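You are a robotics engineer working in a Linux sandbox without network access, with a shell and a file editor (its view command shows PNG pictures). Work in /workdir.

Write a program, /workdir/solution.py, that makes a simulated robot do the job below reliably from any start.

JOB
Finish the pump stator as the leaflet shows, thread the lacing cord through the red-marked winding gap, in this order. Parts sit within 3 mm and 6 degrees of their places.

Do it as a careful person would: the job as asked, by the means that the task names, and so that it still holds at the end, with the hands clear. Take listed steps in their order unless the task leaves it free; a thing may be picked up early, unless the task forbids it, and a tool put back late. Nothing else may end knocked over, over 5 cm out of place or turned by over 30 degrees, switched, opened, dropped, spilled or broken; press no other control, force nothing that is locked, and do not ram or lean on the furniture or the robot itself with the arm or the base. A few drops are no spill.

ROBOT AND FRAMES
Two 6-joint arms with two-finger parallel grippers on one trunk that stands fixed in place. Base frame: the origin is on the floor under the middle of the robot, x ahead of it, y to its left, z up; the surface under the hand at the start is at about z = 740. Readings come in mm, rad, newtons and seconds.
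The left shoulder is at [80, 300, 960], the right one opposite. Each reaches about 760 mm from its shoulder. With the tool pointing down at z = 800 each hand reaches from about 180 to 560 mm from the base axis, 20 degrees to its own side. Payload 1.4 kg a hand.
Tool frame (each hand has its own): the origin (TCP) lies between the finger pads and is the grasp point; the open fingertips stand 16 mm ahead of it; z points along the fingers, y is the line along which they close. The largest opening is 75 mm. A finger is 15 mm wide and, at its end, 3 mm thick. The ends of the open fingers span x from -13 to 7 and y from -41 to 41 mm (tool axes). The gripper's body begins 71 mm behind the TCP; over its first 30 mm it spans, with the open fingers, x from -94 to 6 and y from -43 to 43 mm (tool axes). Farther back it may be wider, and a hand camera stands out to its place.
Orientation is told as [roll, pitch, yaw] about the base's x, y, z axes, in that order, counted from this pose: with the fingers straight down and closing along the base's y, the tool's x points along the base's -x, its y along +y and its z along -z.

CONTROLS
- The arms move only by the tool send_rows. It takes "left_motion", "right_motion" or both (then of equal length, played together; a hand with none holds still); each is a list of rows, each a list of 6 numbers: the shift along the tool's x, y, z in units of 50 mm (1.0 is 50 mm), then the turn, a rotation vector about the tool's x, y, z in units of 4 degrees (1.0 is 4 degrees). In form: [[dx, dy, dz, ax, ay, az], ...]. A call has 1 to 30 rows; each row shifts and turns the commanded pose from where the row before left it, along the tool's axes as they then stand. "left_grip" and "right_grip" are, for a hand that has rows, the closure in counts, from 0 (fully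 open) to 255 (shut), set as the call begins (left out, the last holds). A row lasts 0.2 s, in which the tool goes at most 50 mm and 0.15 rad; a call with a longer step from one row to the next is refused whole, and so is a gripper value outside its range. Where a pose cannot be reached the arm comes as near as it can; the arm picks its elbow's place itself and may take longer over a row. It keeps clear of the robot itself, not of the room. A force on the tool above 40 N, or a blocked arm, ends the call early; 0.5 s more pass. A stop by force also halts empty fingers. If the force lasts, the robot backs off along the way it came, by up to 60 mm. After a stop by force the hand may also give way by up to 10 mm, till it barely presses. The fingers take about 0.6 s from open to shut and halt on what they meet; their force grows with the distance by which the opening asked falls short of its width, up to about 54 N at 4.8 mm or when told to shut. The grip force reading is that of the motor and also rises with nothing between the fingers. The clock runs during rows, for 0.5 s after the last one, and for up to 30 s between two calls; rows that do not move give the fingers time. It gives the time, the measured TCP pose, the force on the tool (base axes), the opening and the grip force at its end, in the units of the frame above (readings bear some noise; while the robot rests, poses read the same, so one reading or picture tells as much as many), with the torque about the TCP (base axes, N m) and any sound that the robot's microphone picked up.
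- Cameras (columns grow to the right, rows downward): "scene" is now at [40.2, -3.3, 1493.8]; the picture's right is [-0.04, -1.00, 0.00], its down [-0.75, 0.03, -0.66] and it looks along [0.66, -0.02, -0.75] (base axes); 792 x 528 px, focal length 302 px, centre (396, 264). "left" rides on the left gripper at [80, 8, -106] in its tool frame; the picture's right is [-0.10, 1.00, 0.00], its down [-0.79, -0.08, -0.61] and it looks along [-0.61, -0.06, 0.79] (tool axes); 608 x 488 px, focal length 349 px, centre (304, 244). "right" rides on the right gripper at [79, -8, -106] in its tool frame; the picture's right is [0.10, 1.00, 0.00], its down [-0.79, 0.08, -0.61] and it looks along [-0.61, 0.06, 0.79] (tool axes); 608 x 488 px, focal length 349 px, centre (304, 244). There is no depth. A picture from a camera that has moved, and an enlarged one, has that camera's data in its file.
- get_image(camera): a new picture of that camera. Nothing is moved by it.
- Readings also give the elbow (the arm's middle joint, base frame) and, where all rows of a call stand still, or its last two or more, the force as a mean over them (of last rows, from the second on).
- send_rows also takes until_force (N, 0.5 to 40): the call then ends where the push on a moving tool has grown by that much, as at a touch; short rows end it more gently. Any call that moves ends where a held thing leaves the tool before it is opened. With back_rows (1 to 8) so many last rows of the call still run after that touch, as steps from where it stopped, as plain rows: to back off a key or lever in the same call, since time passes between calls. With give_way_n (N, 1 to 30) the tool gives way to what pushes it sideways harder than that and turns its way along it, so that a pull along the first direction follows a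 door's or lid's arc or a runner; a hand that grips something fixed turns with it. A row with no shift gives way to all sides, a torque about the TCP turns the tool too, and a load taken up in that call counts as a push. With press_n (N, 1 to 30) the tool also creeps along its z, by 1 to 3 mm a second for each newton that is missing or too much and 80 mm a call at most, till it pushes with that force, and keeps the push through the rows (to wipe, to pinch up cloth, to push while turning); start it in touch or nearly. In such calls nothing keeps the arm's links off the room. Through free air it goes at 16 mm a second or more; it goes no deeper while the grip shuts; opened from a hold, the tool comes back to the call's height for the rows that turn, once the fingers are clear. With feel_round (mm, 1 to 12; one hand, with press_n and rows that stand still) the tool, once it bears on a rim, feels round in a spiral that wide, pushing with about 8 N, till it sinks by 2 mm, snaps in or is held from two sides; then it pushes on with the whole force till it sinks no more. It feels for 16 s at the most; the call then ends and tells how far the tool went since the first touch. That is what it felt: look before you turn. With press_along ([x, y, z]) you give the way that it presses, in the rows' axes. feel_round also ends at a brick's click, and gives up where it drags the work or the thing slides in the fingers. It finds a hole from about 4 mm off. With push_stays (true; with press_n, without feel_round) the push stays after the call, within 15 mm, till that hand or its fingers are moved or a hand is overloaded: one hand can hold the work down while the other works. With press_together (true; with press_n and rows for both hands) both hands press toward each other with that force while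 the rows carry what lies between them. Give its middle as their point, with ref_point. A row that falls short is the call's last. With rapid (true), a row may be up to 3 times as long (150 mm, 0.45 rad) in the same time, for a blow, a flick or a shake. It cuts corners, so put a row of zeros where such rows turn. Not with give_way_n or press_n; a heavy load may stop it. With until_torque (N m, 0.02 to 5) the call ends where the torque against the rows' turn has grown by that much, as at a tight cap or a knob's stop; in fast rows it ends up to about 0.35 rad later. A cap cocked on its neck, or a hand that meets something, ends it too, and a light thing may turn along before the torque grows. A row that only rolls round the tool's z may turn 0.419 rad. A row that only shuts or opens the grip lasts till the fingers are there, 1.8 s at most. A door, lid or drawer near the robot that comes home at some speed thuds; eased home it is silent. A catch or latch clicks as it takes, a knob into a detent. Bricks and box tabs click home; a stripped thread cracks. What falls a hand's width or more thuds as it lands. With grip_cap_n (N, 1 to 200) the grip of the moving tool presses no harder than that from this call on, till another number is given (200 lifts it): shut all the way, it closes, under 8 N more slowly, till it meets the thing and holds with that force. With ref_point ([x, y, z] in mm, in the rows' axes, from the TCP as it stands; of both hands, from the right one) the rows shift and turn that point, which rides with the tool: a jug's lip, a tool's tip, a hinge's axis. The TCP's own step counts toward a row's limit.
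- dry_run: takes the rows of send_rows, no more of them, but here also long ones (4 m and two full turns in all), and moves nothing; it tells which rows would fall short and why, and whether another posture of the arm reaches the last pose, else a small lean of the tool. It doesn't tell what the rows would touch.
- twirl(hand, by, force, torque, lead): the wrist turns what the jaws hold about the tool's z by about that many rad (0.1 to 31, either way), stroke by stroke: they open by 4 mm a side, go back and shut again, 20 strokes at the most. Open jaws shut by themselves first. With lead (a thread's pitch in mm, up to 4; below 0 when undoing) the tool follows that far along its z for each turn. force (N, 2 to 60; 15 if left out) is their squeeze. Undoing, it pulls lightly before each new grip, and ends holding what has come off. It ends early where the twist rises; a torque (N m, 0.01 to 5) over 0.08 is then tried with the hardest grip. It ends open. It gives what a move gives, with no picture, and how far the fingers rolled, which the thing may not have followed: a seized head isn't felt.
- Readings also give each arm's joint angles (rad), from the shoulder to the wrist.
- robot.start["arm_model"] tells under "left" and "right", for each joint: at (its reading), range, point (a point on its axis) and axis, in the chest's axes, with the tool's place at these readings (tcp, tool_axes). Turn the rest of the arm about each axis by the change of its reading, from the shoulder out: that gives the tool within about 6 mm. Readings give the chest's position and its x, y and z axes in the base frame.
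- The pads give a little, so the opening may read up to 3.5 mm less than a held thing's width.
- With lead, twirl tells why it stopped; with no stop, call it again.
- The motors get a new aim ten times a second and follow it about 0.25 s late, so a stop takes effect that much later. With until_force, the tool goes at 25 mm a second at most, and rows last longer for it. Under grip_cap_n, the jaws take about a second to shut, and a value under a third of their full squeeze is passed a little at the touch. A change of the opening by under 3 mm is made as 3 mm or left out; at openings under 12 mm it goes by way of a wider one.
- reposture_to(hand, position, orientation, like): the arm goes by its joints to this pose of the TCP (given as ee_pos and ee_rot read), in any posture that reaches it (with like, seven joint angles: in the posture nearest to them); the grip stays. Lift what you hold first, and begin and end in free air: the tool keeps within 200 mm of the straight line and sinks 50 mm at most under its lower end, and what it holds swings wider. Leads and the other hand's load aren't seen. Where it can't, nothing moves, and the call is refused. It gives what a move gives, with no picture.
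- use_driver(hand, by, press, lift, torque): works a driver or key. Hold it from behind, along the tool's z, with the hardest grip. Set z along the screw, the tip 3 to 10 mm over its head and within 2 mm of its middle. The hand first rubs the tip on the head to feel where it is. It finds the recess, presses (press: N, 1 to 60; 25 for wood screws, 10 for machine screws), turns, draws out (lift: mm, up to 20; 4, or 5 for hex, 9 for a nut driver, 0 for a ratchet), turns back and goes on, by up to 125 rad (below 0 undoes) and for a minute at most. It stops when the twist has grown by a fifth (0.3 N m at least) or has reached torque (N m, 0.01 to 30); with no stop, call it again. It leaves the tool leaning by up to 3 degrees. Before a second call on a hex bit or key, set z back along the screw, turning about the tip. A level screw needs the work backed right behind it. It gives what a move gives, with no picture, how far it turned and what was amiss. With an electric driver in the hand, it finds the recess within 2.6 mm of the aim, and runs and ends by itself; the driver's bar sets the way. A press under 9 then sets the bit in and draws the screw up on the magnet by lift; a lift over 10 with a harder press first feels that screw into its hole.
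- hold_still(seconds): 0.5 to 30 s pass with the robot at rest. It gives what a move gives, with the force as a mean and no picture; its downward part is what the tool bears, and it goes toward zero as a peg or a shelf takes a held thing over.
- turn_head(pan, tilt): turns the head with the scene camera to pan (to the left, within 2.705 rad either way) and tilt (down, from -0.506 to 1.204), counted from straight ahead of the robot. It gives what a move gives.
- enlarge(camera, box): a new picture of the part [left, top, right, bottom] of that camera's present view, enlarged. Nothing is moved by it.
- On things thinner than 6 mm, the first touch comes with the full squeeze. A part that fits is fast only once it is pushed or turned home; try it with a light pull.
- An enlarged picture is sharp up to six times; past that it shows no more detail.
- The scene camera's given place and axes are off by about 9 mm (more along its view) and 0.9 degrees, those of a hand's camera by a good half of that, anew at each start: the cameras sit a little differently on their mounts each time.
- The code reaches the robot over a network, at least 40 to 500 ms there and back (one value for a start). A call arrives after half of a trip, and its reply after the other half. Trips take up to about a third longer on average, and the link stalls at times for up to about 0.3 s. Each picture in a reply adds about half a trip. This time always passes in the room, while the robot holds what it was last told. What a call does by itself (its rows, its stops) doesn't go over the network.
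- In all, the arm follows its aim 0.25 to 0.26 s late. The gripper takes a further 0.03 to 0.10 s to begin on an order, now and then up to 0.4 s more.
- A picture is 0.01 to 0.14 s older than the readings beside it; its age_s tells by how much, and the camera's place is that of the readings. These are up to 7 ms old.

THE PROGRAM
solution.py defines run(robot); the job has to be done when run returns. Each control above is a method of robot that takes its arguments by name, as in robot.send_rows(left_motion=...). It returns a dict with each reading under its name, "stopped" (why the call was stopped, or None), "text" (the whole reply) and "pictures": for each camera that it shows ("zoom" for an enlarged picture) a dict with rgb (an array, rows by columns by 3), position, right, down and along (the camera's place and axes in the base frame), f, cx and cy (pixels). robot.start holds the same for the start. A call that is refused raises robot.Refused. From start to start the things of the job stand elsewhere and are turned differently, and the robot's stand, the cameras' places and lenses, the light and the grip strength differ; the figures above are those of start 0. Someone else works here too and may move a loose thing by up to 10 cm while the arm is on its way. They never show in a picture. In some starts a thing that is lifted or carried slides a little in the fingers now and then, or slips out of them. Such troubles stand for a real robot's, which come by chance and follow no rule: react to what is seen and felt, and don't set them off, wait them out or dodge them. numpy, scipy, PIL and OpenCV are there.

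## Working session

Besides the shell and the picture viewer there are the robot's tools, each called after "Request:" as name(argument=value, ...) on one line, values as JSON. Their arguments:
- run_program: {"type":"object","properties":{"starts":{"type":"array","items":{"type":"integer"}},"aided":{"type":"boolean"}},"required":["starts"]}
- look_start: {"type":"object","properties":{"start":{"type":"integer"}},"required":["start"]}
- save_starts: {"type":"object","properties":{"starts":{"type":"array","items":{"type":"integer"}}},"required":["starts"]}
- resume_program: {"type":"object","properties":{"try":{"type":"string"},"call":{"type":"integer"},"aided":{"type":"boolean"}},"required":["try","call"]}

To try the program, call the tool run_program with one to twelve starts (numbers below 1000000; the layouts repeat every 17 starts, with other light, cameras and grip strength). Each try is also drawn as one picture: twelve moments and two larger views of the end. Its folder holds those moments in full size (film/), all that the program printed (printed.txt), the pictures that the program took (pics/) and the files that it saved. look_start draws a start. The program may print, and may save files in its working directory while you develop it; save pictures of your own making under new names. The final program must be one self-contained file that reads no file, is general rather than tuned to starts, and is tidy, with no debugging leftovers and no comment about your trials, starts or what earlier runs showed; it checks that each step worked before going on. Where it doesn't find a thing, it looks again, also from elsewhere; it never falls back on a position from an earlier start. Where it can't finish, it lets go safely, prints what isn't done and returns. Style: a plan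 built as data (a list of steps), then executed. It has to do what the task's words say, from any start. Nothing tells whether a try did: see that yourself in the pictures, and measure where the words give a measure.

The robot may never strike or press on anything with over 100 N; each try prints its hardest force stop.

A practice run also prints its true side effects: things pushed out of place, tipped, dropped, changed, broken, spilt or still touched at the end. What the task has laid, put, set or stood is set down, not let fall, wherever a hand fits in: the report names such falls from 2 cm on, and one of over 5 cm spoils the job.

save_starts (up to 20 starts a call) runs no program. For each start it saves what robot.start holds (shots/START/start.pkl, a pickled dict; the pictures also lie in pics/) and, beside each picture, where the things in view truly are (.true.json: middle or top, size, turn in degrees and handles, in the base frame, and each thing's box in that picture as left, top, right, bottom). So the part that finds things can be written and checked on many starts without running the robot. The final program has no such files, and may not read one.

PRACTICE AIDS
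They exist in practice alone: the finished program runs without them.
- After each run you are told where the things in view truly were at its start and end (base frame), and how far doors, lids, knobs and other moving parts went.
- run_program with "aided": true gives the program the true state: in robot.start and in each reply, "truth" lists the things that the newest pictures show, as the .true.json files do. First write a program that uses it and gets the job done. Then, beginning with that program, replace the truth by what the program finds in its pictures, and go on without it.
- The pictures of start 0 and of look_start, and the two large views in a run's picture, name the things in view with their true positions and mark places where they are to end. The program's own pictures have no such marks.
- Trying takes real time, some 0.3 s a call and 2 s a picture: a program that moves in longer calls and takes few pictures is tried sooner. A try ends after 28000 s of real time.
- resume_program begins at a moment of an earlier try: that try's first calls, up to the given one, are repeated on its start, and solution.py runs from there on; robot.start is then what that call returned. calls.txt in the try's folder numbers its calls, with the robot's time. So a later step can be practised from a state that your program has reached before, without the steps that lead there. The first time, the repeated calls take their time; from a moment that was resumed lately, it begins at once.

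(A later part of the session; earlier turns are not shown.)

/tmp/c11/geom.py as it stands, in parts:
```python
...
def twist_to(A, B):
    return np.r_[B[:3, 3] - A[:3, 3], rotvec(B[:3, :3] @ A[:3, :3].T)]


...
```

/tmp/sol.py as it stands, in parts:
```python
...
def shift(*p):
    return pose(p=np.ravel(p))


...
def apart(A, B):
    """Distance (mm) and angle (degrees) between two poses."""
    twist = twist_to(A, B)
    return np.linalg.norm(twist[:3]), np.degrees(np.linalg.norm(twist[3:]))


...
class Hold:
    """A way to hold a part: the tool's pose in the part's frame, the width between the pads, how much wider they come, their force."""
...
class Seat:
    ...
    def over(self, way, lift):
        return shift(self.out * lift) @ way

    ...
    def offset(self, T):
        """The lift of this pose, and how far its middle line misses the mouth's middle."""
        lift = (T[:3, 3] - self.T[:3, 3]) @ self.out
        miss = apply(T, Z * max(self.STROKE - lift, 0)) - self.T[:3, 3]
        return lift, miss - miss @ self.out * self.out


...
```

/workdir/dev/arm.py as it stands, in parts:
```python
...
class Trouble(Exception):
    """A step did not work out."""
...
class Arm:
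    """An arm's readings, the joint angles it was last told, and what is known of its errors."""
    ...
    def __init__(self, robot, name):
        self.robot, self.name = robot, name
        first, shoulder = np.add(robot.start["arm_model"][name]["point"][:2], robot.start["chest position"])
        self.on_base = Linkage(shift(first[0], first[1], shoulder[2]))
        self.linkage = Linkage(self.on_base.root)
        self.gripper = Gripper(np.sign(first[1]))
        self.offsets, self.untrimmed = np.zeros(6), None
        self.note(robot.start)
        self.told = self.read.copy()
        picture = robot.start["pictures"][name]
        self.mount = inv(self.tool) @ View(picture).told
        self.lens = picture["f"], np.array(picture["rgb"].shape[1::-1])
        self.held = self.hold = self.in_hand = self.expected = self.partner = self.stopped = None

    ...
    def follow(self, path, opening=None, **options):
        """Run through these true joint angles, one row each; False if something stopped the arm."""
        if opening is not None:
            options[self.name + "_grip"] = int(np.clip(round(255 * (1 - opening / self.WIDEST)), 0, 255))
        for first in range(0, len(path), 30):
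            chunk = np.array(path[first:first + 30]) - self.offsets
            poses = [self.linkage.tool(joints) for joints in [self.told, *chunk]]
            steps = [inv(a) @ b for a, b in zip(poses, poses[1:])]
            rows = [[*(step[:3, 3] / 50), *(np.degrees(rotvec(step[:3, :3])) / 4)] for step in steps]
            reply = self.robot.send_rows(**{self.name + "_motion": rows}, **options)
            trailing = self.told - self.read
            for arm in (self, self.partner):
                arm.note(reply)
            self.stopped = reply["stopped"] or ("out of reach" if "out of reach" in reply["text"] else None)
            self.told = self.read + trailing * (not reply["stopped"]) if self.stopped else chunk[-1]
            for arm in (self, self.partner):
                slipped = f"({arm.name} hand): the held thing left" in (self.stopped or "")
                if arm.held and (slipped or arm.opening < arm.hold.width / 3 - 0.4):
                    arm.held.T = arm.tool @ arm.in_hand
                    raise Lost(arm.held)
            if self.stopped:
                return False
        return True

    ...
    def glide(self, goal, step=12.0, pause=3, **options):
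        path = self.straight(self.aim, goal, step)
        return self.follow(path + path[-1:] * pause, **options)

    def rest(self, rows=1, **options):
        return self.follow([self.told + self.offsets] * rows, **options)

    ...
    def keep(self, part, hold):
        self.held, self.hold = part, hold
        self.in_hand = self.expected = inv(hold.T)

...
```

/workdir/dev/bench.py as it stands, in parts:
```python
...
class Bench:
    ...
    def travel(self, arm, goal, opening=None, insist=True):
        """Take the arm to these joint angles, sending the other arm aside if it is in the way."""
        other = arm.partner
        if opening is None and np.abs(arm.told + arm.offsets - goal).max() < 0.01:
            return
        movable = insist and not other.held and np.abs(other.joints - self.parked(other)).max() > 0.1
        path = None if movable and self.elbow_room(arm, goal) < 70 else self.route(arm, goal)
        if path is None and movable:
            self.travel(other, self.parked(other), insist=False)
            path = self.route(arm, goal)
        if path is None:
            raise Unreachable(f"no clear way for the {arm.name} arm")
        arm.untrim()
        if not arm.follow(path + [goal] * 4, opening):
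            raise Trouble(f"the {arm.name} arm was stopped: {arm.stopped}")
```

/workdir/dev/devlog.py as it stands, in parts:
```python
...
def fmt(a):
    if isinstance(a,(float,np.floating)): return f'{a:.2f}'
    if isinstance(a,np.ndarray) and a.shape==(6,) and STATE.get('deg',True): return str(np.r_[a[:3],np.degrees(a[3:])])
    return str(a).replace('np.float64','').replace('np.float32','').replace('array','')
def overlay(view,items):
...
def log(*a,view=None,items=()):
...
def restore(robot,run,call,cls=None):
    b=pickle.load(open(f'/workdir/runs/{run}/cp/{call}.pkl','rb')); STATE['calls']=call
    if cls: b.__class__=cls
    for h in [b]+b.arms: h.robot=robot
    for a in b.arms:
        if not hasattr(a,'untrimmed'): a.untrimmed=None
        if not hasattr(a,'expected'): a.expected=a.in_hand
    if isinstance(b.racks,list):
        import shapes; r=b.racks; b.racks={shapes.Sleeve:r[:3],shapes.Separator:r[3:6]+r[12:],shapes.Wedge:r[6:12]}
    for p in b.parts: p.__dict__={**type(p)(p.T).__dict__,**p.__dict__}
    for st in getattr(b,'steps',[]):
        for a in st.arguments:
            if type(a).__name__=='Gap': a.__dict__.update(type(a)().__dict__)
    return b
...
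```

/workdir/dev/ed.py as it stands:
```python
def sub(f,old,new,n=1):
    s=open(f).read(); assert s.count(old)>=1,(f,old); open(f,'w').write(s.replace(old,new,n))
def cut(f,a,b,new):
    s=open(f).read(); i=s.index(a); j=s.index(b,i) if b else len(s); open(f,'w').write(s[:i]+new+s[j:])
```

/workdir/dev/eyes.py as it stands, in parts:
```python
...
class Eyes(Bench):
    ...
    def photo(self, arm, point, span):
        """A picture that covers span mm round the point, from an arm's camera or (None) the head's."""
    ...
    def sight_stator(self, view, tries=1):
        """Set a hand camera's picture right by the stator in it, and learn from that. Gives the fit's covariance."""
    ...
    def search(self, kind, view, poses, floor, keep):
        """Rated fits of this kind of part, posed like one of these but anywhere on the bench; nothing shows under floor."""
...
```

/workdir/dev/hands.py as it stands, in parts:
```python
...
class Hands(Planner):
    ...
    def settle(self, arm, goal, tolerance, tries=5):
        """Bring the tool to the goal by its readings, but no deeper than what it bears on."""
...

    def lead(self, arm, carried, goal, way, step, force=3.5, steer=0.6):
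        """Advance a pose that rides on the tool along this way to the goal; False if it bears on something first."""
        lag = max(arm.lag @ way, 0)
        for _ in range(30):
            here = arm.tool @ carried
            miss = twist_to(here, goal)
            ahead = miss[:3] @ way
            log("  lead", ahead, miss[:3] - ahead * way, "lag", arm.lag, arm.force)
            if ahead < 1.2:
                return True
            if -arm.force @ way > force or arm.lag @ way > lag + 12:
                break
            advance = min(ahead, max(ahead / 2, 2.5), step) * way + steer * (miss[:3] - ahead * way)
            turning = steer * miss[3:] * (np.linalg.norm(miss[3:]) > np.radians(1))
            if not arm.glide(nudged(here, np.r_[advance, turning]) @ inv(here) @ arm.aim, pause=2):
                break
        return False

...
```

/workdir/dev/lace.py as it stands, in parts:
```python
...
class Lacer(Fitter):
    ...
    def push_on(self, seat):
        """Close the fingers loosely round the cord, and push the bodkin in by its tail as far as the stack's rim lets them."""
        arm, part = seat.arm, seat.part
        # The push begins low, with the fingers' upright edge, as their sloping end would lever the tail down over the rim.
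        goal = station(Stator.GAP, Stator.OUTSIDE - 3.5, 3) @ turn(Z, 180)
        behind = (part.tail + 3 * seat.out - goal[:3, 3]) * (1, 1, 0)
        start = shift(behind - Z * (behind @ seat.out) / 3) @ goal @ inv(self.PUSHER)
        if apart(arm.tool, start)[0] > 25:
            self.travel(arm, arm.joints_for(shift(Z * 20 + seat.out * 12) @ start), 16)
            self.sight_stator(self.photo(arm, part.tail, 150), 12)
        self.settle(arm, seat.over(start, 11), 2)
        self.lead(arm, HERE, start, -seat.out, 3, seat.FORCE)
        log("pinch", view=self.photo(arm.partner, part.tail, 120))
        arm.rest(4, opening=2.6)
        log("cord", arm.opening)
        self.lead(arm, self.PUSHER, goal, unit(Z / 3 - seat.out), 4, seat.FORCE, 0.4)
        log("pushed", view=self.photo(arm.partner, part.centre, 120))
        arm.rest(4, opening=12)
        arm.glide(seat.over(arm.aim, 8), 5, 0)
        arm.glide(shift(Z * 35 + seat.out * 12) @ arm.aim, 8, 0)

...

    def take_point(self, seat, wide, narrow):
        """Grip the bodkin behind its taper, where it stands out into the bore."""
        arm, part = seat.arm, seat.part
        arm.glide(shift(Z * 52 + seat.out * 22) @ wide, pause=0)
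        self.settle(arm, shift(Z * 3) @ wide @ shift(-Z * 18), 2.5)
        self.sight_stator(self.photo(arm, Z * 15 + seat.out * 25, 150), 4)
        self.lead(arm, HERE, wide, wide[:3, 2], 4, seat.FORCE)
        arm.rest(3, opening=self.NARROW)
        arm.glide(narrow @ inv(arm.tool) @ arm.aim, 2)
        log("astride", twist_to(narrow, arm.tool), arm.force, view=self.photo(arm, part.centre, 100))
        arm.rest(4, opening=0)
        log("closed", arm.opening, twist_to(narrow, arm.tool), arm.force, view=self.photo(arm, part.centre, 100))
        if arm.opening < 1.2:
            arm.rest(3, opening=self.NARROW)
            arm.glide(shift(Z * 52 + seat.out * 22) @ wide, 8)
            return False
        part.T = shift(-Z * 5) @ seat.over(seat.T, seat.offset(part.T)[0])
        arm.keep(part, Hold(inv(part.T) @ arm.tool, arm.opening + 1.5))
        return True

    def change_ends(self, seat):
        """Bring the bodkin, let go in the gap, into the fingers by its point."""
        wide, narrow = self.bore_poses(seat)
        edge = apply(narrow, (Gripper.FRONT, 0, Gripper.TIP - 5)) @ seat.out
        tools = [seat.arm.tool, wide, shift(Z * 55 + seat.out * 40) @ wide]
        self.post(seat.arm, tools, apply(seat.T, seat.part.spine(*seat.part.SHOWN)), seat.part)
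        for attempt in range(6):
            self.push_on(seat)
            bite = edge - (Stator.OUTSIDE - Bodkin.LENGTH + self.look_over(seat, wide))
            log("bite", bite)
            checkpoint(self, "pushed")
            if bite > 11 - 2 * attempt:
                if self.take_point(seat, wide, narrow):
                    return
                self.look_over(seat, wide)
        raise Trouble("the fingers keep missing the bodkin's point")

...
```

```bash
cd /workdir/dev; mkdir -p bak/c18; cp geom.py vision.py shapes.py body.py arm.py bench.py eyes.py grips.py hands.py work.py lace.py job.py bak/c18/
cat > /tmp/before.py <<'E'
def _wrap(job):
    old=Arm.follow
    def follow(self,path,opening=None,**o):
        t0,r0=self.told.copy(),self.read.copy()
        last={}
        class R:
            def __init__(s,r): s.r=r
            def send_rows(s,**k):
                last['r']=s.r.send_rows(**k); return last['r']
        robot=self.robot; self.robot=R(robot)
        try: ok=old(self,path,opening,**o)
        finally: self.robot=robot
        L=self.linkage.tool
        log('F',self.name,ok,'rows',len(path),'asked-told0',twist_to(L(t0+self.offsets),L(path[-1])),'read moved',twist_to(L(r0+self.offsets),self.tool),'asked-read',twist_to(self.tool,L(path[-1])))
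        if not ok: log(last['r']['text'])
        return ok
    Arm.follow=follow
    def stop(*a): raise RuntimeError('enough')
    Lacer.take_point=stop
_wrap(job)
E
python3 - <<'E'
import json
json.dump({"all":{"limit":9000,"light":1,"skip":list(range(5,17))},"134":{"resume":["063_start134",86],"before":open('/tmp/before.py').read()}},open('/workdir/dev/drive.json','w'))
E
```

```text
(no output)
```

Request:
resume_program(try="063_start134", call=86, aided=true)

```text
start 134: the program ran to its end; ended at 266 s after 27 calls; force stops 0; side effects: none; picture: runs/064_start134/film.png
truly, at the start (base frame, mm): slot wedge middle [496.0, 365.0, 779.0], turned -90.0 degrees; slot wedge middle [496.0, 329.0, 779.0], turned -90.0 degrees; slot wedge middle [496.0, 293.0, 779.0], turned -90.0 degrees; slot wedge middle [496.0, 257.0, 779.0], turned -90.0 degrees; slot wedge middle [496.0, 221.0, 779.0], turned -90.0 degrees; slot wedge middle [496.0, 185.0, 779.0], turned -90.0 degrees; phase separator middle [475.0, -200.0, 766.0], turned -90.0 degrees; phase separator middle [475.0, -248.0, 766.0], turned -90.0 degrees; phase separator middle [475.0, -296.0, 766.0], turned -90.0 degrees; red lead sleeve middle [475.0, -382.0, 782.0], turned -90.0 degrees; yellow lead sleeve middle [475.0, -419.0, 782.0], turned -90.0 degrees; blue lead sleeve middle [475.0, -345.0, 782.0], turned -90.0 degrees; lacing cord middle [451.0, -55.0, 773.0]; red-marked winding gap top [504.0, 4.0, 843.0], turned -45.0 degrees; lacing bodkin middle [473.0, -118.0, 754.0], turned -88.0 degrees; yellow patch lead middle [450.0, 549.0, 743.0]
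truly, at the end (base frame, mm): slot wedge middle [496.0, 365.0, 779.0], turned -90.0 degrees; slot wedge middle [496.0, 329.0, 779.0], turned -90.0 degrees; slot wedge middle [496.0, 293.0, 779.0], turned -90.0 degrees; slot wedge middle [496.0, 257.0, 779.0], turned -90.0 degrees; slot wedge middle [496.0, 221.0, 779.0], turned -90.0 degrees; slot wedge middle [496.0, 185.0, 779.0], turned -90.0 degrees; phase separator middle [475.0, -200.0, 766.0], turned -90.0 degrees; phase separator middle [475.0, -248.0, 766.0], turned -90.0 degrees; lacing cord middle [470.0, -16.0, 787.0]; red-marked winding gap top [504.0, 4.0, 843.0], turned -45.0 degrees; lacing bodkin middle [517.0, 14.0, 836.0], turned -135.0 degrees; yellow patch lead middle [450.0, 549.0, 743.0]; yellow plug middle [424.0, 660.0, 746.0], turned 0.0 degrees; pump stator leaflet middle [820.0, 135.0, 873.0], turned -89.0 degrees; yellow plug middle [476.0, 660.0, 746.0], turned 0.0 degrees; blue patch lead middle [550.0, 549.0, 743.0]
exception
```

```bash
cd /workdir; grep -n -A60 "cord 2" runs/064_start134/log.txt | grep -v "  lead" | cut -c1-280 | head -70
```

```text
20:  152 c94 t234 cord 2.40 
22-  153 c95 t236 F right True rows 3 asked-told0 [ 2.47  2.96  1.13 -0.   -0.   -0.  ] read moved [1.79 2.26 1.16 0.   0.   0.11] asked-read [-0.18 -0.75 -1.07 -0.19  0.18  0.02] 
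24-  155 c96 t237 F right True rows 3 asked-told0 [ 2.59  2.87  1.05 -0.    0.   -0.  ] read moved [ 2.68  2.15  0.57  0.    0.   -0.  ] asked-read [-0.27 -0.03 -0.59 -0.19  0.17  0.02] 
26-  157 c97 t239 F right True rows 3 asked-told0 [ 2.44  2.93  1.26 -0.    0.   -0.  ] read moved [ 2.66  3.09  3.69  0.13 -0.19  0.07] asked-read [-0.49 -0.19 -3.03 -0.32  0.37 -0.05] 
28-  159 c98 t240 F right True rows 3 asked-told0 [2.73 3.04 0.39 0.   0.   0.  ] read moved [ 2.57  2.55 -1.04 -0.06  0.09 -0.12] asked-read [-0.33  0.31 -1.59 -0.26  0.28  0.07] 
30-  161 c99 t242 F right True rows 3 asked-told0 [ 1.9   2.23  0.91 -0.    0.   -0.  ] read moved [ 1.28  2.36  0.78 -0.02 -0.02  0.07] asked-read [ 0.29  0.19 -1.45 -0.24  0.3   0.  ] 
32-  163 c100 t243 F right True rows 3 asked-told0 [ 1.73  1.63  0.77 -0.   -0.   -0.  ] read moved [ 0.16  0.24  0.1  -0.19  0.44 -0.05] asked-read [ 1.86  1.58 -0.79 -0.06 -0.14  0.05] 
34-  165 c101 t244 F right True rows 3 asked-told0 [ 1.74  1.61  0.8   0.   -0.   -0.  ] read moved [ 0.07  0.35  0.08 -0.32  0.55 -0.1 ] asked-read [ 3.53  2.83 -0.07  0.26 -0.69  0.15] 
36-  166 c102 t246 F right True rows 3 asked-told0 [ 1.78  1.54  0.86 -0.    0.   -0.  ] read moved [-0.07  0.13  0.15 -0.18  0.22 -0.06] asked-read [ 5.39  4.25  0.63  0.44 -0.91  0.22] 
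38-  168 c103 t247 F right True rows 3 asked-told0 [ 1.79  1.48  0.78  0.18 -0.36  0.09] read moved [ 0.09  0.15  0.16 -0.36  0.53  0.14] asked-read [ 7.09  5.58  1.24  0.99 -1.8   0.16] 
40-  170 c104 t249 F right True rows 3 asked-told0 [ 1.77  1.43  0.78  0.32 -0.57  0.03] read moved [ 0.1   0.1   0.   -0.03 -0.02  0.01] asked-read [ 8.77  6.91  2.02  1.34 -2.35  0.18] 
42-  172 c105 t250 F right True rows 3 asked-told0 [ 1.76  1.43  0.82  0.33 -0.56  0.03] read moved [-0.02  0.19  0.02  0.1  -0.06 -0.01] asked-read [10.55  8.14  2.82  1.57 -2.85  0.22] 
44-  172 c106 t250 pushed [ov3]
45-  174 c107 t252 F right True rows 4 asked-told0 [0. 0. 0. 0. 0. 0.] read moved [ 2.88 -3.06 -0.09 -0.34 -0.37 -0.69] asked-read [ 7.66 11.2   2.91  1.88 -2.49  0.93] 
46-  175 c108 t253 F right True rows 2 asked-told0 [-5.66 -5.66  0.    0.   -0.   -0.  ] read moved [-0.07 -0.62 -0.13  0.84 -1.3   0.31] asked-read [ 2.08  6.17  3.03  1.04 -1.19  0.62] 
47-  177 c109 t255 F right True rows 5 asked-told0 [-8.49 -8.49 35.   -0.   -0.    0.  ] read moved [-4.86 -2.53 35.32  0.97 -1.26  0.39] asked-read [-1.55  0.21  2.72  0.06  0.07  0.23] 
48-  177 c109 t255 route [0, 1] 2.37 14 25 
49-  178 c110 t259 F left True rows 15 asked-told0 [-191.3   254.64   87.23   52.3   -13.53  -28.78] read moved [-188.72  254.01   85.99   52.41  -13.37  -28.31] asked-read [-2.55  0.59  1.02 -0.25  0.11 -0.07] 
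50-  179 c110 t259 route [0, 69, 1] 2.89 9.80 25 
51-  180 c111 t264 F right True rows 17 asked-told0 [ 19.15  20.42  23.54 -20.74  21.2   -0.09] read moved [ 17.6   21.4   30.02 -20.8   21.01   0.25] asked-read [ 0.57 -1.02 -3.14  0.27  0.08 -0.13] 
52-  182 c112 t264 stator right 0.58 211 [-0.22 -1.57  0.36  0.21  0.19  0.16] [ov4]
53-  183 c113 t264 stator right 0.62 231 [-0.06  0.07  0.    0.02 -0.08 -0.02] [ov5]
54-  187 c113 t264 SEATED 0.79 56 [   5.      0.08   -4.33    0.01   -2.19 -179.98] 
55-  187 c113 t264 examine right [ov6]
56-  187 c113 t264 TRUTH lbo a-132.1 r41.8 z1 t0 y-135 
57-  187 c113 t264 bite 18.52 
58-  187 c113 t264 CHECKPOINT 113 pushed 
59-  187 c113 t264 Traceback (most recent call last):
60-  File "/workdir/dev/drive.py", line 21, in run
61-    trouble=job.attempt(step)
62-  File "/workdir/dev/job.py", line 65, in attempt
63-    return step.action(self, *step.arguments)
64-           ~~~~~~~~~~~^^^^^^^^^^^^^^^^^^^^^^^
65-  File "/workdir/dev/lace.py", line 128, in draw_out
66-    self.change_ends(seat)
67-    ~~~~~~~~~~~~~~~~^^^^^^
68-  File "/workdir/dev/lace.py", line 95, in change_ends
69-    if self.take_point(seat, wide, narrow):
70-       ~~~~~~~~~~~~~~~^^^^^^^^^^^^^^^^^^^^
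71-  File "<string>", line 18, in stop
72-RuntimeError: enough
73- 
```

```bash
cd /workdir/dev; grep -n "class Gap" -A75 grips.py; cat > /tmp/t.py <<'E'
import glob,re,numpy as np
way=np.array([.707,.707,1/3]); way/=np.linalg.norm(way)
for f in sorted(glob.glob('/workdir/runs/0[456]*/log.txt')):
    if int(f.split('/')[-2][:3])<49: continue
    on=False
    for l in open(f):
        if ' cord ' in l: on=True; seq=[]
        elif on and '  lead' in l:
            m=re.search(r'lead (\S+) \[.*?\] lag \[(.*?)\] \[(.*?)\]',l)
            seq.append((float(m[1]),np.array(m[2].split(),float)@way,-np.array(m[3].split(),float)@way))
        elif on and ' pushed' in l:
            on=False
            if not seq: continue
            s=np.array(seq); l0=max(s[0,1],0)
            k=np.argmax(s[:,1]>l0+7) if (s[:,1]>l0+7).any() else len(s)-1
            print(f.split('/')[-2][:3]+f.split('start')[1][:-8],'end %.1f lag %.1f F %.1f | at7 %.1f'%(s[-1,0],s[-1,1],s[-1,2],s[k,0]),end=' ;; ')
E
./py /tmp/t.py | fold -w 220 | head -30
```

```text
168:class Gap(Seat):
169-    """The bodkin's place in the marked gap, with its eye at the stack's rim."""
170-
171-    kind, STROKE, LEAST, DROP, PLAY = Bodkin, Bodkin.LENGTH, 6, 21, 1.5
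172-    ASTRAY, FORCE, RETREAT, LOOSE = 3.5, 7, 17, np.r_[2.5, 2.5, 0.4, np.radians([0.5, 0.5, 4])]
173-
174-    def __init__(self):
175-        self.name, self.out = "bodkin in the marked gap", station(Stator.GAP)[:3, 0]
176-        self.T = station(Stator.GAP, Stator.OUTSIDE - Bodkin.LENGTH, 6.5) @ turn(Y, 90)
177-        self.ways = [(self.T @ turn(Z, roll), 0) for roll in range(0, 360, 90)]
178-        self.aside, neck, waist = np.cross(Z, self.out), shift(self.out * Stator.SLOT), shift(self.out * 47.5)
179-        self.rests = [waist @ turn(Z, yaw) @ inv(waist) @ shift(-Z * drop) @ self.over(self.T, lift) @ turn(Z, roll)
180-                      for lift in range(-7, 27, 3) for roll, drop in ((0, 5), (90, 4), (180, 5))
181-                      for yaw in (0, -4.5, 4.5, -10, 10, -17, 17, -24, 24) if abs(yaw) < 12 or lift < 9]
182-        # Its point may also ride on one of the wedges beside the gap.
183-        self.rests += [shift(self.aside * side * 5.5 + Z * 11.5) @ neck @ turn(Z, -side * yaw) @ turn(self.aside, pitch)
184-                       @ inv(neck) @ shift(-Z * 6.5) @ self.over(self.T, lift)
185-                       for side in (-1, 1) for yaw in (-4, 3, 10) for pitch in (18, 21.5) for lift in range(-3, 10, 3)]
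186-
187-    def remedy(self, part):
188-        aside = apply(part.T, Z * 8) @ self.aside
189-        if part.T[2, 3] > Stator.WEDGE_TOP:
190-            aside = 11 * np.sign(part.centre @ self.aside)
191-        elif abs(aside) < 6 or self.offset(part.T)[0] > 10:
192-            return None
193-        return -np.sign(aside) * self.aside, apply(part.T, part.spine(6, 15)), shift(-aside * self.aside) @ part.T
194-
195-
196-# The (arm, hold) pairs in turn, the pose that the last one leads to, the lift at which it lets go,
197-# and the part to begin with at its pose.
198-Chain = collections.namedtuple("Chain", "links way lift part start", defaults=(None, None, None))
199-
200-
201-class Planner(Eyes):
202-    """Finds a chain of holds, from hand to hand if need be, that takes a part into its seat."""
203-
204-    BACK_OFF, HOVER, APPROACH = 35.0, 11.0, 40.0
205-    HANDOVER = 25.0
206-
207-    def __init__(self, robot):
208-        super().__init__(robot)
209-        self.stances, self.meetings, self.finger_gaps = {}, {}, {}
210-
211-    def room_at(self, arm, T, opening, part):
212-        return self.clearance(arm, arm.joints_for(T), opening, (part,), False)
213-
214-    def delivery_cost(self, arm, hold, seat, way, part):
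215-        """The cost of leading a part to this pose with this hold, and the lift at which to let it go."""
216-        mouth = seat.over(way, seat.STROKE)
217-        gap = self.room_at(arm, seat.over(way, seat.DROP) @ hold.T, hold.width + 3, part)
218-        for lift in (0, self.HOVER) if gap > 0.3 else ():
219-            gap = min(gap, self.room_at(arm, seat.over(mouth, lift) @ hold.T, hold.width, part))
220-        unseen = hidden(mouth[None, :3, 3] + seat.out * 2, (mouth @ hold.T @ arm.mount)[:3, 3], self.stator.solid).any()
221-        options = [(np.inf, None)]
222-        for lift in np.arange(seat.DROP, seat.LEAST - 0.1, -3.0):
223-            T = seat.over(way, lift) @ hold.T
224-            gap = min(gap, self.room_at(arm, T, hold.width + 3, part)) if gap > 0.3 else gap
225-            if gap <= 0.3 or arm.spare(T) < 4:
226-                break
227-            options.append((8 * unseen + (lift - seat.LEAST) / 2 + scarce(gap, 3.8, 16), lift))
228-        return min(options, key=lambda option: option[0])
229-
230-    def pick_poses(self, tool):
231-        return np.array([tool, tool @ shift(-Z * self.BACK_OFF), shift(Z * 45) @ tool])
232-
233-    def pick_cost(self, arm, T, hold, part):
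234-        gap = self.room_at(arm, T @ hold.T, hold.width, part)
235-        for tool in self.pick_poses(T @ hold.T)[:2] if gap > 0 else ():
236-            gap = min(gap, self.room_at(arm, tool, hold.opening, part))
237-        return scarce(gap + 0.5, 6, 6) if gap > 0 else np.inf
238-
239-    def handover_cost(self, giver, given, taken):
240-        gap = self.finger_gap(giver, given, giver.partner, taken)
241-        return scarce(gap, 12, 50) if gap > 3 and self.meeting(giver, given, taken) is not None else np.inf
242-
243-    def finger_gap(self, giver, given, taker, taken):
049187 end 0.8 lag -0.2 F 4.5 | at7 0.8 ;; 049188 end -0.8 lag -0.9 F 1.8 | at7 -0.8 ;; 049189 end 1.2 lag 2.7 F 5.0 | at7 1.2 ;; 049190 end 0.7 lag -0.7 F 3.4 | at7 0.7 ;; 049191 end 1.1 lag 3.7 F 5.5 | at7 1.1 ;; 04919
3 end 1.4 lag 3.3 F 6.8 | at7 1.4 ;; 049194 end 1.4 lag 4.6 F 6.4 | at7 1.4 ;; 049195 end 1.7 lag 4.6 F 5.6 | at7 1.7 ;; 049197 end 1.2 lag 6.6 F 4.7 | at7 1.2 ;; 049198 end 1.1 lag -0.6 F 2.4 | at7 1.1 ;; 049201 end 1.1
 lag -0.3 F 2.3 | at7 1.1 ;; 049202 end 0.1 lag -2.2 F 2.9 | at7 0.1 ;; 050186 end 0.9 lag -1.9 F 1.9 | at7 0.9 ;; 050186 end 1.0 lag -0.3 F 3.7 | at7 1.0 ;; 050204 end 1.0 lag -1.7 F 2.0 | at7 1.0 ;; 050205 end 0.1 lag 
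-1.1 F 2.1 | at7 0.1 ;; 050206 end 1.4 lag 8.1 F 5.5 | at7 1.4 ;; 050207 end 0.7 lag -2.1 F 0.3 | at7 0.7 ;; 050208 end 0.9 lag -0.5 F 3.2 | at7 0.9 ;; 050210 end 1.7 lag 5.0 F 5.9 | at7 1.7 ;; 050211 end 1.0 lag 0.5 F 3
.1 | at7 1.0 ;; 050214 end 1.0 lag 5.5 F 4.3 | at7 1.0 ;; 050215 end 1.0 lag 0.6 F 2.9 | at7 1.0 ;; 050218 end 0.0 lag -1.0 F 3.9 | at7 0.0 ;; 050219 end 1.3 lag 2.9 F 6.3 | at7 1.3 ;; 052213 end 0.9 lag 1.8 F 2.2 | at7 
0.9 ;; 052216 end 1.5 lag 4.4 F 6.3 | at7 1.5 ;; 052222 end 0.8 lag -1.8 F 4.8 | at7 0.8 ;; 052224 end -0.1 lag -1.2 F 2.1 | at7 -0.1 ;; 052227 end 1.3 lag 9.3 F 5.7 | at7 1.3 ;; 052228 end 1.0 lag -0.6 F 3.6 | at7 1.0 ;
; 052236 end 1.9 lag 6.3 F 5.6 | at7 1.9 ;; 052245 end 0.3 lag -3.1 F 3.6 | at7 0.3 ;; 052262 end 1.7 lag 3.3 F 7.1 | at7 1.7 ;; 052322 end -2.6 lag -6.8 F 5.1 | at7 -2.6 ;; 052339 end 0.6 lag -3.5 F 3.8 | at7 0.6 ;; 053
169 end 0.7 lag -2.7 F 3.2 | at7 0.7 ;; 053203 end 1.7 lag 6.4 F 6.9 | at7 1.7 ;; 053305 end 5.5 lag 0.9 F 6.8 | at7 5.5 ;; 053305 end 1.4 lag 1.2 F 6.6 | at7 1.4 ;; 054101 end 1.4 lag 3.9 F 5.9 | at7 1.4 ;; 054118 end 0
.8 lag -1.8 F 4.4 | at7 0.8 ;; 054135 end 1.5 lag 0.5 F 6.1 | at7 1.5 ;; 054135 end 1.8 lag 2.8 F 5.8 | at7 1.8 ;; 05416 end 2.3 lag 2.0 F 6.0 | at7 2.3 ;; 05433 end 6.7 lag 2.8 F 5.8 | at7 6.7 ;; 05433 end 1.5 lag 0.4 F
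 5.7 | at7 1.5 ;; 05450 end 1.8 lag 8.5 F 5.5 | at7 1.8 ;; 05467 end 9.5 lag 5.2 F 7.2 | at7 9.5 ;; 05484 end 1.1 lag 0.8 F 4.4 | at7 1.1 ;; 05484 end 2.4 lag 6.4 F 7.8 | at7 2.4 ;; 05567 end 9.3 lag 6.7 F 6.9 | at7 9.3 
;; 05667 end 0.5 lag -0.4 F 3.4 | at7 0.5 ;; 057135 end 1.2 lag 8.6 F 5.6 | at7 1.3 ;; 057152 end 0.9 lag 4.4 F 1.0 | at7 0.9 ;; 05716 end 0.8 lag -1.7 F 2.2 | at7 0.8 ;; 05733 end 1.1 lag 7.7 F 5.0 | at7 1.1 ;; 05767 en
d 1.9 lag 13.6 F 6.4 | at7 2.4 ;; 05784 end 1.0 lag 2.3 F 0.8 | at7 1.0 ;; 058101 end 1.4 lag 10.1 F 7.3 | at7 1.6 ;; 058152 end 4.9 lag 9.6 F 7.1 | at7 5.0 ;; 058169 end 0.6 lag 2.1 F 4.3 | at7 0.6 ;; 058305 end 0.5 lag
 -1.9 F 2.3 | at7 0.5 ;; 058305 end 2.6 lag 12.8 F 6.1 | at7 2.8 ;; 05850 end 2.9 lag 8.0 F 7.3 | at7 2.9 ;; 05884 end 2.1 lag 13.4 F 8.1 | at7 2.4 ;; 0630 end 0.5 lag -0.0 F 3.3 | at7 0.5 ;; 063101 end 0.8 lag 3.1 F 5.2
 | at7 0.8 ;; 063118 end 0.8 lag 2.4 F 2.8 | at7 0.8 ;; 063134 end 2.5 lag 14.0 F 9.1 | at7 3.0 ;; 063134 end 2.8 lag 34.6 F 10.3 | at7 2.8 ;; 063134 end 2.1 lag 29.9 F 8.4 | at7 2.1 ;; 063134 end 2.6 lag 31.5 F 7.4 | at
7 2.6 ;; 063134 end -1.6 lag 16.3 F 2.6 | at7 -1.6 ;; 063134 end -0.1 lag 18.6 F 3.9 | at7 -0.1 ;; 063134 end -0.9 lag 14.9 F 3.6 | at7 -0.9 ;; 063134 end 1.3 lag 20.1 F 7.7 | at7 1.3 ;; 06318 end 1.5 lag 11.7 F 7.3 | at
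7 1.8 ;; 06319 end 1.3 lag 12.1 F 4.3 | at7 1.6 ;; 06320 end 0.5 lag 1.4 F 3.0 | at7 0.5 ;; 06323 end 1.5 lag 8.5 F 7.2 | at7 1.5 ;; 06327 end 1.1 lag 5.8 F 3.4 | at7 1.1 ;; 063322 end 0.8 lag 0.5 F 5.6 | at7 0.8 ;; 0637
 end 3.4 lag 7.1 F 7.3 | at7 3.4 ;; 06384 end 0.8 lag 5.4 F 5.4 | at7 0.8 ;; 064134 end 2.6 lag 13.4 F 6.8 | at7 2.9 ;; 
```

```bash
cd /workdir/dev; cat > /tmp/t.py <<'E'
import glob,re,numpy as np
out=[]
for f in sorted(glob.glob('/workdir/runs/0[456]*/log.txt')):
    if int(f.split('/')[-2][:3])<44: continue
    for l in open(f):
        m=re.search(r'astride \[(.*?)\] \[',l)
        if m:
            v=np.array(m[1].split(),float); out.append((np.linalg.norm(v[:3]).round(1),f.split('/')[-2]))
out.sort(); print(len(out),[o[0] for o in out[::8]],out[-10:])
E
./py /tmp/t.py | sed 's/np.float64//g'; grep -h " bore " ../runs/0[56]*/log.txt | awk '{print $5,int($NF/5)*5}' | sort | uniq -c | sort -k2n -k3n | tr '\n' ';'
```

```text
75 [(0.4), (1.5), (2.6), (3.2), (3.7), (4.3), (4.6), (5.0), (5.6), (42.9)] [((6.1), '049_start190'), ((6.3), '057_start135'), ((7.0), '063_start134'), ((7.1), '050_start186'), ((40.0), '063_start134'), ((41.5), '063_start134'), ((42.0), '063_start134'), ((42.9), '063_start134'), ((43.4), '063_start134'), ((44.0), '063_start134')]
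      2 22 5;      1 22 15;      1 22 20;      2 22 45;      2 22 70;      2 24 10;      2 26 5;      4 26 10;      2 28 10;      5 30 10;     11 32 5;     24 32 10;      4 34 10;
```

```bash
cd /workdir/dev; cat > /tmp/t.py <<'E'
import glob,re,numpy as np
out=[]
for f in sorted(glob.glob('/workdir/runs/0[456]*/log.txt')):
    if int(f.split('/')[-2][:3])<44: continue
    for l in open(f):
        m=re.search(r'lead (\S+) \[(.*?)\] lag',l)
        if m: last=(float(m[1]),np.linalg.norm(np.array(m[2].split(),float)).round(1))
        m=re.search(r' stator \S+ (\S+)',l)
        if m: st=m[1]
        m=re.search(r'astride \[(.*?)\] \[',l)
        if m: out.append((*last,st,f.split('/')[-2]))
out.sort(); print(len(out),[o[0] for o in out[::8]],out[-12:]); print(sorted(o[2] for o in out)[:20])
E
./py /tmp/t.py | sed 's/np.float64//g'
```

```text
75 [-1.5, -0.89, -0.29, -0.02, 0.16, 0.57, 0.75, 0.92, 1.14, 47.37] [(1.14, (1.2), '0.75', '049_start202'), (1.14, (1.5), '0.74', '063_start0'), (1.15, (1.4), '0.82', '054_start135'), (1.16, (0.7), '0.79', '052_start236'), (1.16, (0.8), '0.79', '052_start216'), (42.8, (4.0), '0.17', '063_start134'), (45.7, (9.6), '0.16', '063_start134'), (46.75, (16.2), '0.17', '063_start134'), (46.95, (13.9), '0.69', '063_start134'), (47.37, (13.7), '0.18', '063_start134'), (48.24, (16.3), '0.16', '063_start134'), (48.58, (15.1), '0.19', '063_start134')]
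['0.16', '0.16', '0.17', '0.17', '0.18', '0.19', '0.60', '0.62', '0.64', '0.64', '0.64', '0.65', '0.66', '0.67', '0.67', '0.68', '0.68', '0.69', '0.69', '0.69']
```

```bash
cd /workdir/dev; cat > /tmp/e.py <<'E'
from ed import *
cut('lace.py','    def take_point(','    def change_ends(','''    def straddle(self, seat, wide, narrow):
        """Lower the fingers into the bore on both sides of the bodkin's point; False if they bear on something."""
        arm = seat.arm
        self.settle(arm, shift(Z * 3) @ wide @ shift(-Z * 18), 2.5)
        self.sight_stator(self.photo(arm, Z * 15 + seat.out * 25, 150), 4)
        self.lead(arm, HERE, wide, wide[:3, 2], 4, seat.FORCE)
        return apart(arm.tool, wide)[0] < 6 and arm.rest(3, opening=self.NARROW) and arm.glide(narrow @ inv(arm.tool) @ arm.aim, 2)

    def take_point(self, seat, wide, narrow):
        """Grip the bodkin behind its taper, where it stands out into the bore."""
        arm, part = seat.arm, seat.part
        above = shift(Z * 52 + seat.out * 22) @ wide
        if arm.glide(above, pause=0) and self.straddle(seat, wide, narrow):
            log("astride", twist_to(narrow, arm.tool), arm.force, view=self.photo(arm, part.centre, 100))
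            arm.rest(4, opening=0)
            log("closed", arm.opening, twist_to(narrow, arm.tool), arm.force, view=self.photo(arm, part.centre, 100))
            if arm.opening > 1.2:
                part.T = shift(-Z * 5) @ seat.over(seat.T, seat.offset(part.T)[0])
                arm.keep(part, Hold(inv(part.T) @ arm.tool, arm.opening + 1.5))
                return True
            arm.rest(3, opening=self.NARROW)
        arm.glide(above, 8)
        return False

''')
sub('lace.py','4, seat.FORCE, 0.4)','4, seat.FORCE, 0.4, 7)')
sub('hands.py','force=3.5, steer=0.6):','force=3.5, steer=0.6, give=12):')
sub('hands.py','> lag + 12:','> lag + give:')
sub('arm.py','''        self.told = self.read.copy()
''','''        self.told, self.adrift = self.read.copy(), False
''')
sub('arm.py','''if self.stopped else chunk[-1]
''','''if self.stopped else chunk[-1]
            self.adrift = self.adrift or bool(self.stopped)
''')
sub('bench.py','if opening is None and np.abs(arm.told','if opening is None and not arm.adrift and np.abs(arm.told')
sub('bench.py','''            raise Trouble(f"the {arm.name} arm was stopped: {arm.stopped}")''','''            raise Trouble(f"the {arm.name} arm was stopped: {arm.stopped}")
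        log("arrived", twist_to(arm.tool, arm.aim), arm.adrift)
        if arm.adrift:
            # After a stop the command is only guessed at, but in free air it is where the arm comes to rest.
            arm.told, arm.adrift = arm.read.copy(), False
            self.travel(arm, goal, insist=insist)''')
sub('devlog.py',"        if not hasattr(a,'untrimmed')","        if not hasattr(a,'adrift'): a.adrift=False\n        if not hasattr(a,'untrimmed')")
E
./py /tmp/e.py; sed -n '/def straddle/,/def change_ends/p' lace.py | tail -8; python3 - <<'E'
import json
json.dump({"all":{"limit":9000,"light":1,"skip":list(range(5,17))},"134":{"resume":["063_start134",115],"before":"job.arms[1].adrift=True"}},open('/workdir/dev/drive.json','w'))
E
```

```text
                part.T = shift(-Z * 5) @ seat.over(seat.T, seat.offset(part.T)[0])
                arm.keep(part, Hold(inv(part.T) @ arm.tool, arm.opening + 1.5))
                return True
            arm.rest(3, opening=self.NARROW)
        arm.glide(above, 8)
        return False

    def change_ends(self, seat):
```

Request:
resume_program(try="063_start134", call=115, aided=true)

```text
start 134: the program ran to its end; ended at 426 s after 73 calls; force stops 0; side effects: none; picture: runs/065_start134/film.png
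truly, at the start (base frame, mm): slot wedge middle [496.0, 365.0, 779.0], turned -90.0 degrees; slot wedge middle [496.0, 329.0, 779.0], turned -90.0 degrees; slot wedge middle [496.0, 293.0, 779.0], turned -90.0 degrees; slot wedge middle [496.0, 257.0, 779.0], turned -90.0 degrees; slot wedge middle [496.0, 221.0, 779.0], turned -90.0 degrees; slot wedge middle [496.0, 185.0, 779.0], turned -90.0 degrees; phase separator middle [475.0, -200.0, 766.0], turned -90.0 degrees; phase separator middle [475.0, -248.0, 766.0], turned -90.0 degrees; phase separator middle [475.0, -296.0, 766.0], turned -90.0 degrees; red lead sleeve middle [475.0, -382.0, 782.0], turned -90.0 degrees; yellow lead sleeve middle [475.0, -419.0, 782.0], turned -90.0 degrees; blue lead sleeve middle [475.0, -345.0, 782.0], turned -90.0 degrees; lacing cord middle [451.0, -55.0, 773.0]; red-marked winding gap top [504.0, 4.0, 843.0], turned -45.0 degrees; lacing bodkin middle [473.0, -118.0, 754.0], turned -88.0 degrees; yellow patch lead middle [450.0, 549.0, 743.0]
truly, at the end (base frame, mm): slot wedge middle [496.0, 365.0, 779.0], turned -90.0 degrees; slot wedge middle [496.0, 329.0, 779.0], turned -90.0 degrees; slot wedge middle [496.0, 293.0, 779.0], turned -90.0 degrees; slot wedge middle [496.0, 257.0, 779.0], turned -90.0 degrees; slot wedge middle [496.0, 221.0, 779.0], turned -90.0 degrees; slot wedge middle [496.0, 185.0, 779.0], turned -90.0 degrees; phase separator middle [475.0, -200.0, 766.0], turned -90.0 degrees; phase separator middle [475.0, -248.0, 766.0], turned -90.0 degrees; phase separator middle [475.0, -296.0, 766.0], turned -90.0 degrees; red lead sleeve middle [475.0, -382.0, 782.0], turned -90.0 degrees; yellow lead sleeve middle [475.0, -419.0, 782.0], turned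 -90.0 degrees; blue lead sleeve middle [475.0, -345.0, 782.0], turned -90.0 degrees; lacing cord middle [471.0, 28.0, 823.0]; red-marked winding gap top [504.0, 4.0, 843.0], turned -45.0 degrees; yellow patch lead middle [450.0, 549.0, 743.0]; yellow plug middle [424.0, 660.0, 746.0], turned 0.0 degrees
```

```bash
cd /workdir; grep -v "  lead\|stator r\|stator l\|route" runs/065_start134/log.txt | cut -c1-200 | head -70
```

```text
   46 c0 t0 wall clock 1799044857.22 
   46 c115 t0 ===== 19 drawing the bodkin out of the gap cpu 0 MB 86 
   46 c115 t0 CHECKPOINT 115 step 19 
   47 c115 t0 bore 26 [(27.0), (29.0)] 10.00 
   48 c115 t0 vantage left 0.00 1 [-235.79  131.15  128.45] 
   51 c116 t289 arrived [-2.31  0.88 -1.49 -0.22  0.36  0.15] False 
   55 c118 t294 arrived [ 0.57  1.16  0.01  0.18  0.05 -0.05] False 
   57 c119 t297 arrived [-2.28 -4.26 -3.73  1.43 -2.83  0.09] True 
   58 c120 t299 arrived [ 1.49 -0.48  5.15  0.32 -0.64 -0.05] False 
   60 c122 t302   settle [ 0.25  0.87 -1.04] [ 0.19 -0.02  1.55] 
   64 c127 t308 pinch [ov3]
   66 c128 t310 cord 2.40 
   70 c133 t316 pushed [ov4]
   75 c137 t325 arrived [ 4.29  0.08  0.01  0.07 -0.41 -0.3 ] False 
   80 c139 t325 SEATED 0.79 52 [  5.01   0.47  -3.59   0.02  -0.63 180.  ] 
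   80 c139 t325 examine right [ov7]
   80 c139 t325 TRUTH lbo a-133.1 r42.4 z1 t0 y-138 
   80 c139 t325 bite 17.78 
   80 c139 t325 CHECKPOINT 139 pushed 
   84 c141 t333   settle [0.94 2.96 0.37] [-1.96 -1.34  0.02] 
   85 c142 t335   settle [-0.19 -0.82  0.16] [-4.09 -2.76 -0.35] 
   86 c143 t335   stator wide 0.26 70 -> 0.65 183 [-2.48  3.99  1.14  0.03 -0.16  0.22] 
   94 c151 t347 astride [ 1.38 -0.85 -2.66 -0.06  0.04 -0.19] [ 3.76  2.06 -0.01] [ov9]
   97 c153 t350 closed 3.50 [-0.01  1.53  2.25 -0.06  0.04  0.1 ] [-2.89 -2.03 -0.23] [ov10]
  102 c155 t352 pulled [-41.17 -42.77   3.13] [4.57 2.39 0.16] 3.50 [ov11]
  102 c155 t352 TRUTH lbo a-137.7 r29.7 z10 t4 y-135 
  106 c157 t355 pulled [-32.79 -31.56   7.46] [ 1.01  0.54 -0.1 ] 3.50 [ov12]
  106 c157 t355 TRUTH lbo a-149.0 r17.5 z19 t13 y-135 
  111 c159 t358 pulled [-19.69 -17.55   8.53] [ 1.62  1.18 -0.37] 3.50 [ov13]
  111 c159 t358 TRUTH lbo a135.0 r5.7 z25 t23 y-134 
  111 c159 t358 ===== 20 drawing the cord through cpu 10 MB 121 
  111 c159 t358 CHECKPOINT 159 step 20 
  116 c161 t362 pulled [-18.7  -18.16  46.  ] [ 0.19  0.46 -1.28] 3.50 [ov14]
  116 c161 t362 TRUTH lbo a143.1 r5.0 z63 t25 y-134 
  132 c164 t372 pulled [-46.6  -48.26 197.03] [ 0.01  0.41 -1.21] 3.50 [ov15]
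  132 c164 t372 TRUTH lbo a-142.4 r44.2 z216 t29 y-135 
  132 c164 t372 CHECKPOINT 164 drawn 
  132 c164 t372 ===== 21 laying the bodkin down cpu 11 MB 121 
  132 c164 t372 CHECKPOINT 164 step 21 
  147 c167 t382 pulled [-122.79   41.09  127.81] [-0.58 -1.1  -0.04] 3.50 [ov16]
  147 c167 t382 TRUTH lacing bodkin [-111.   67.  143.] t20 y-120 
  157 c169 t389 pulled [-122.39   45.29   26.92] [0.7  0.83 0.8 ] 3.50 [ov17]
  157 c169 t389 TRUTH lacing bodkin [-110.   72.   39.] t14 y-120 
  165 c171 t394 pulled [-122.07   44.74  -32.84] [-1.   -1.43  0.73] 3.50 [ov18]
  165 c171 t394 TRUTH lacing bodkin [-108.   72.  -24.] t8 y-120 
  171 c173 t398 pulled [-121.99   45.    -75.03] [-4.35 -4.72  0.72] 3.50 [ov19]
  171 c173 t398 TRUTH lacing bodkin [-108.   73.  -69.] t4 y-120 
  194 c186 t418 ===== 22 clearing the hands cpu 11 MB 121 
  194 c186 t418 CHECKPOINT 186 step 22 
  198 c187 t425 arrived [-0.84 -0.09  3.33  0.18 -0.02  0.01] False 
  199 c188 t425 end [ov20]
  199 c188 t425 TRUTH lacing bodkin [-105.   75.  -94.] t0 y-119 
```

```bash
cd /workdir/dev; rm -rf ../runs/06[0-5]*/{ov,cp,pics}; mkdir -p bak/c19; cp geom.py vision.py shapes.py body.py arm.py bench.py eyes.py grips.py hands.py work.py lace.py job.py bak/c19/; cp ../solution.py bak/stub.py; ./py build.py /workdir/solution.py | grep -v ^unused; cp ../solution.py bak/final_066.py; wc ../solution.py; head -30 ../solution.py; grep -n "log\|checkpoint\|traceback\|truth\|open(" ../solution.py | head; du -sh /workdir
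```

```text
never used: []
self.? : []
long lines: [] lines 2589
  2589  16671 133014 ../solution.py
"""Finish the pump stator as the leaflet shows, then thread the lacing cord through the red-marked winding gap.

Six wedges go into the open slots, three separators into the groove and three sleeves onto the leads of their colours;
then the bodkin takes the cord through the gap. Things are found by fitting their outlines to pictures, and the
stator serves as the reference by which the arms' errors are measured. Lengths are in mm. The plan is at the end.
"""

import collections
import contextlib
import functools
import heapq
import itertools

import cv2
import numpy as np
from scipy.spatial.transform import Rotation

# ---------------------------------------------------------------- geometry

X, Y, Z = np.eye(3)
HERE = np.eye(4)
POINTING_DOWN = np.diag([-1.0, 1.0, -1.0])


def rot(vector):
    return cv2.Rodrigues(np.asarray(vector, float))[0]


def rotvec(R):
    return Rotation.from_matrix(R).as_rotvec()
133:    """The logarithms of red, green and blue, and the likeness to pale yellow paper, which the sun may bleach to white."""
134:    levels = np.log(rgb + 12)
1582:                colour = np.log(sample(view.plain, view.project(face)[0]) + 6)
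827M	/workdir
```

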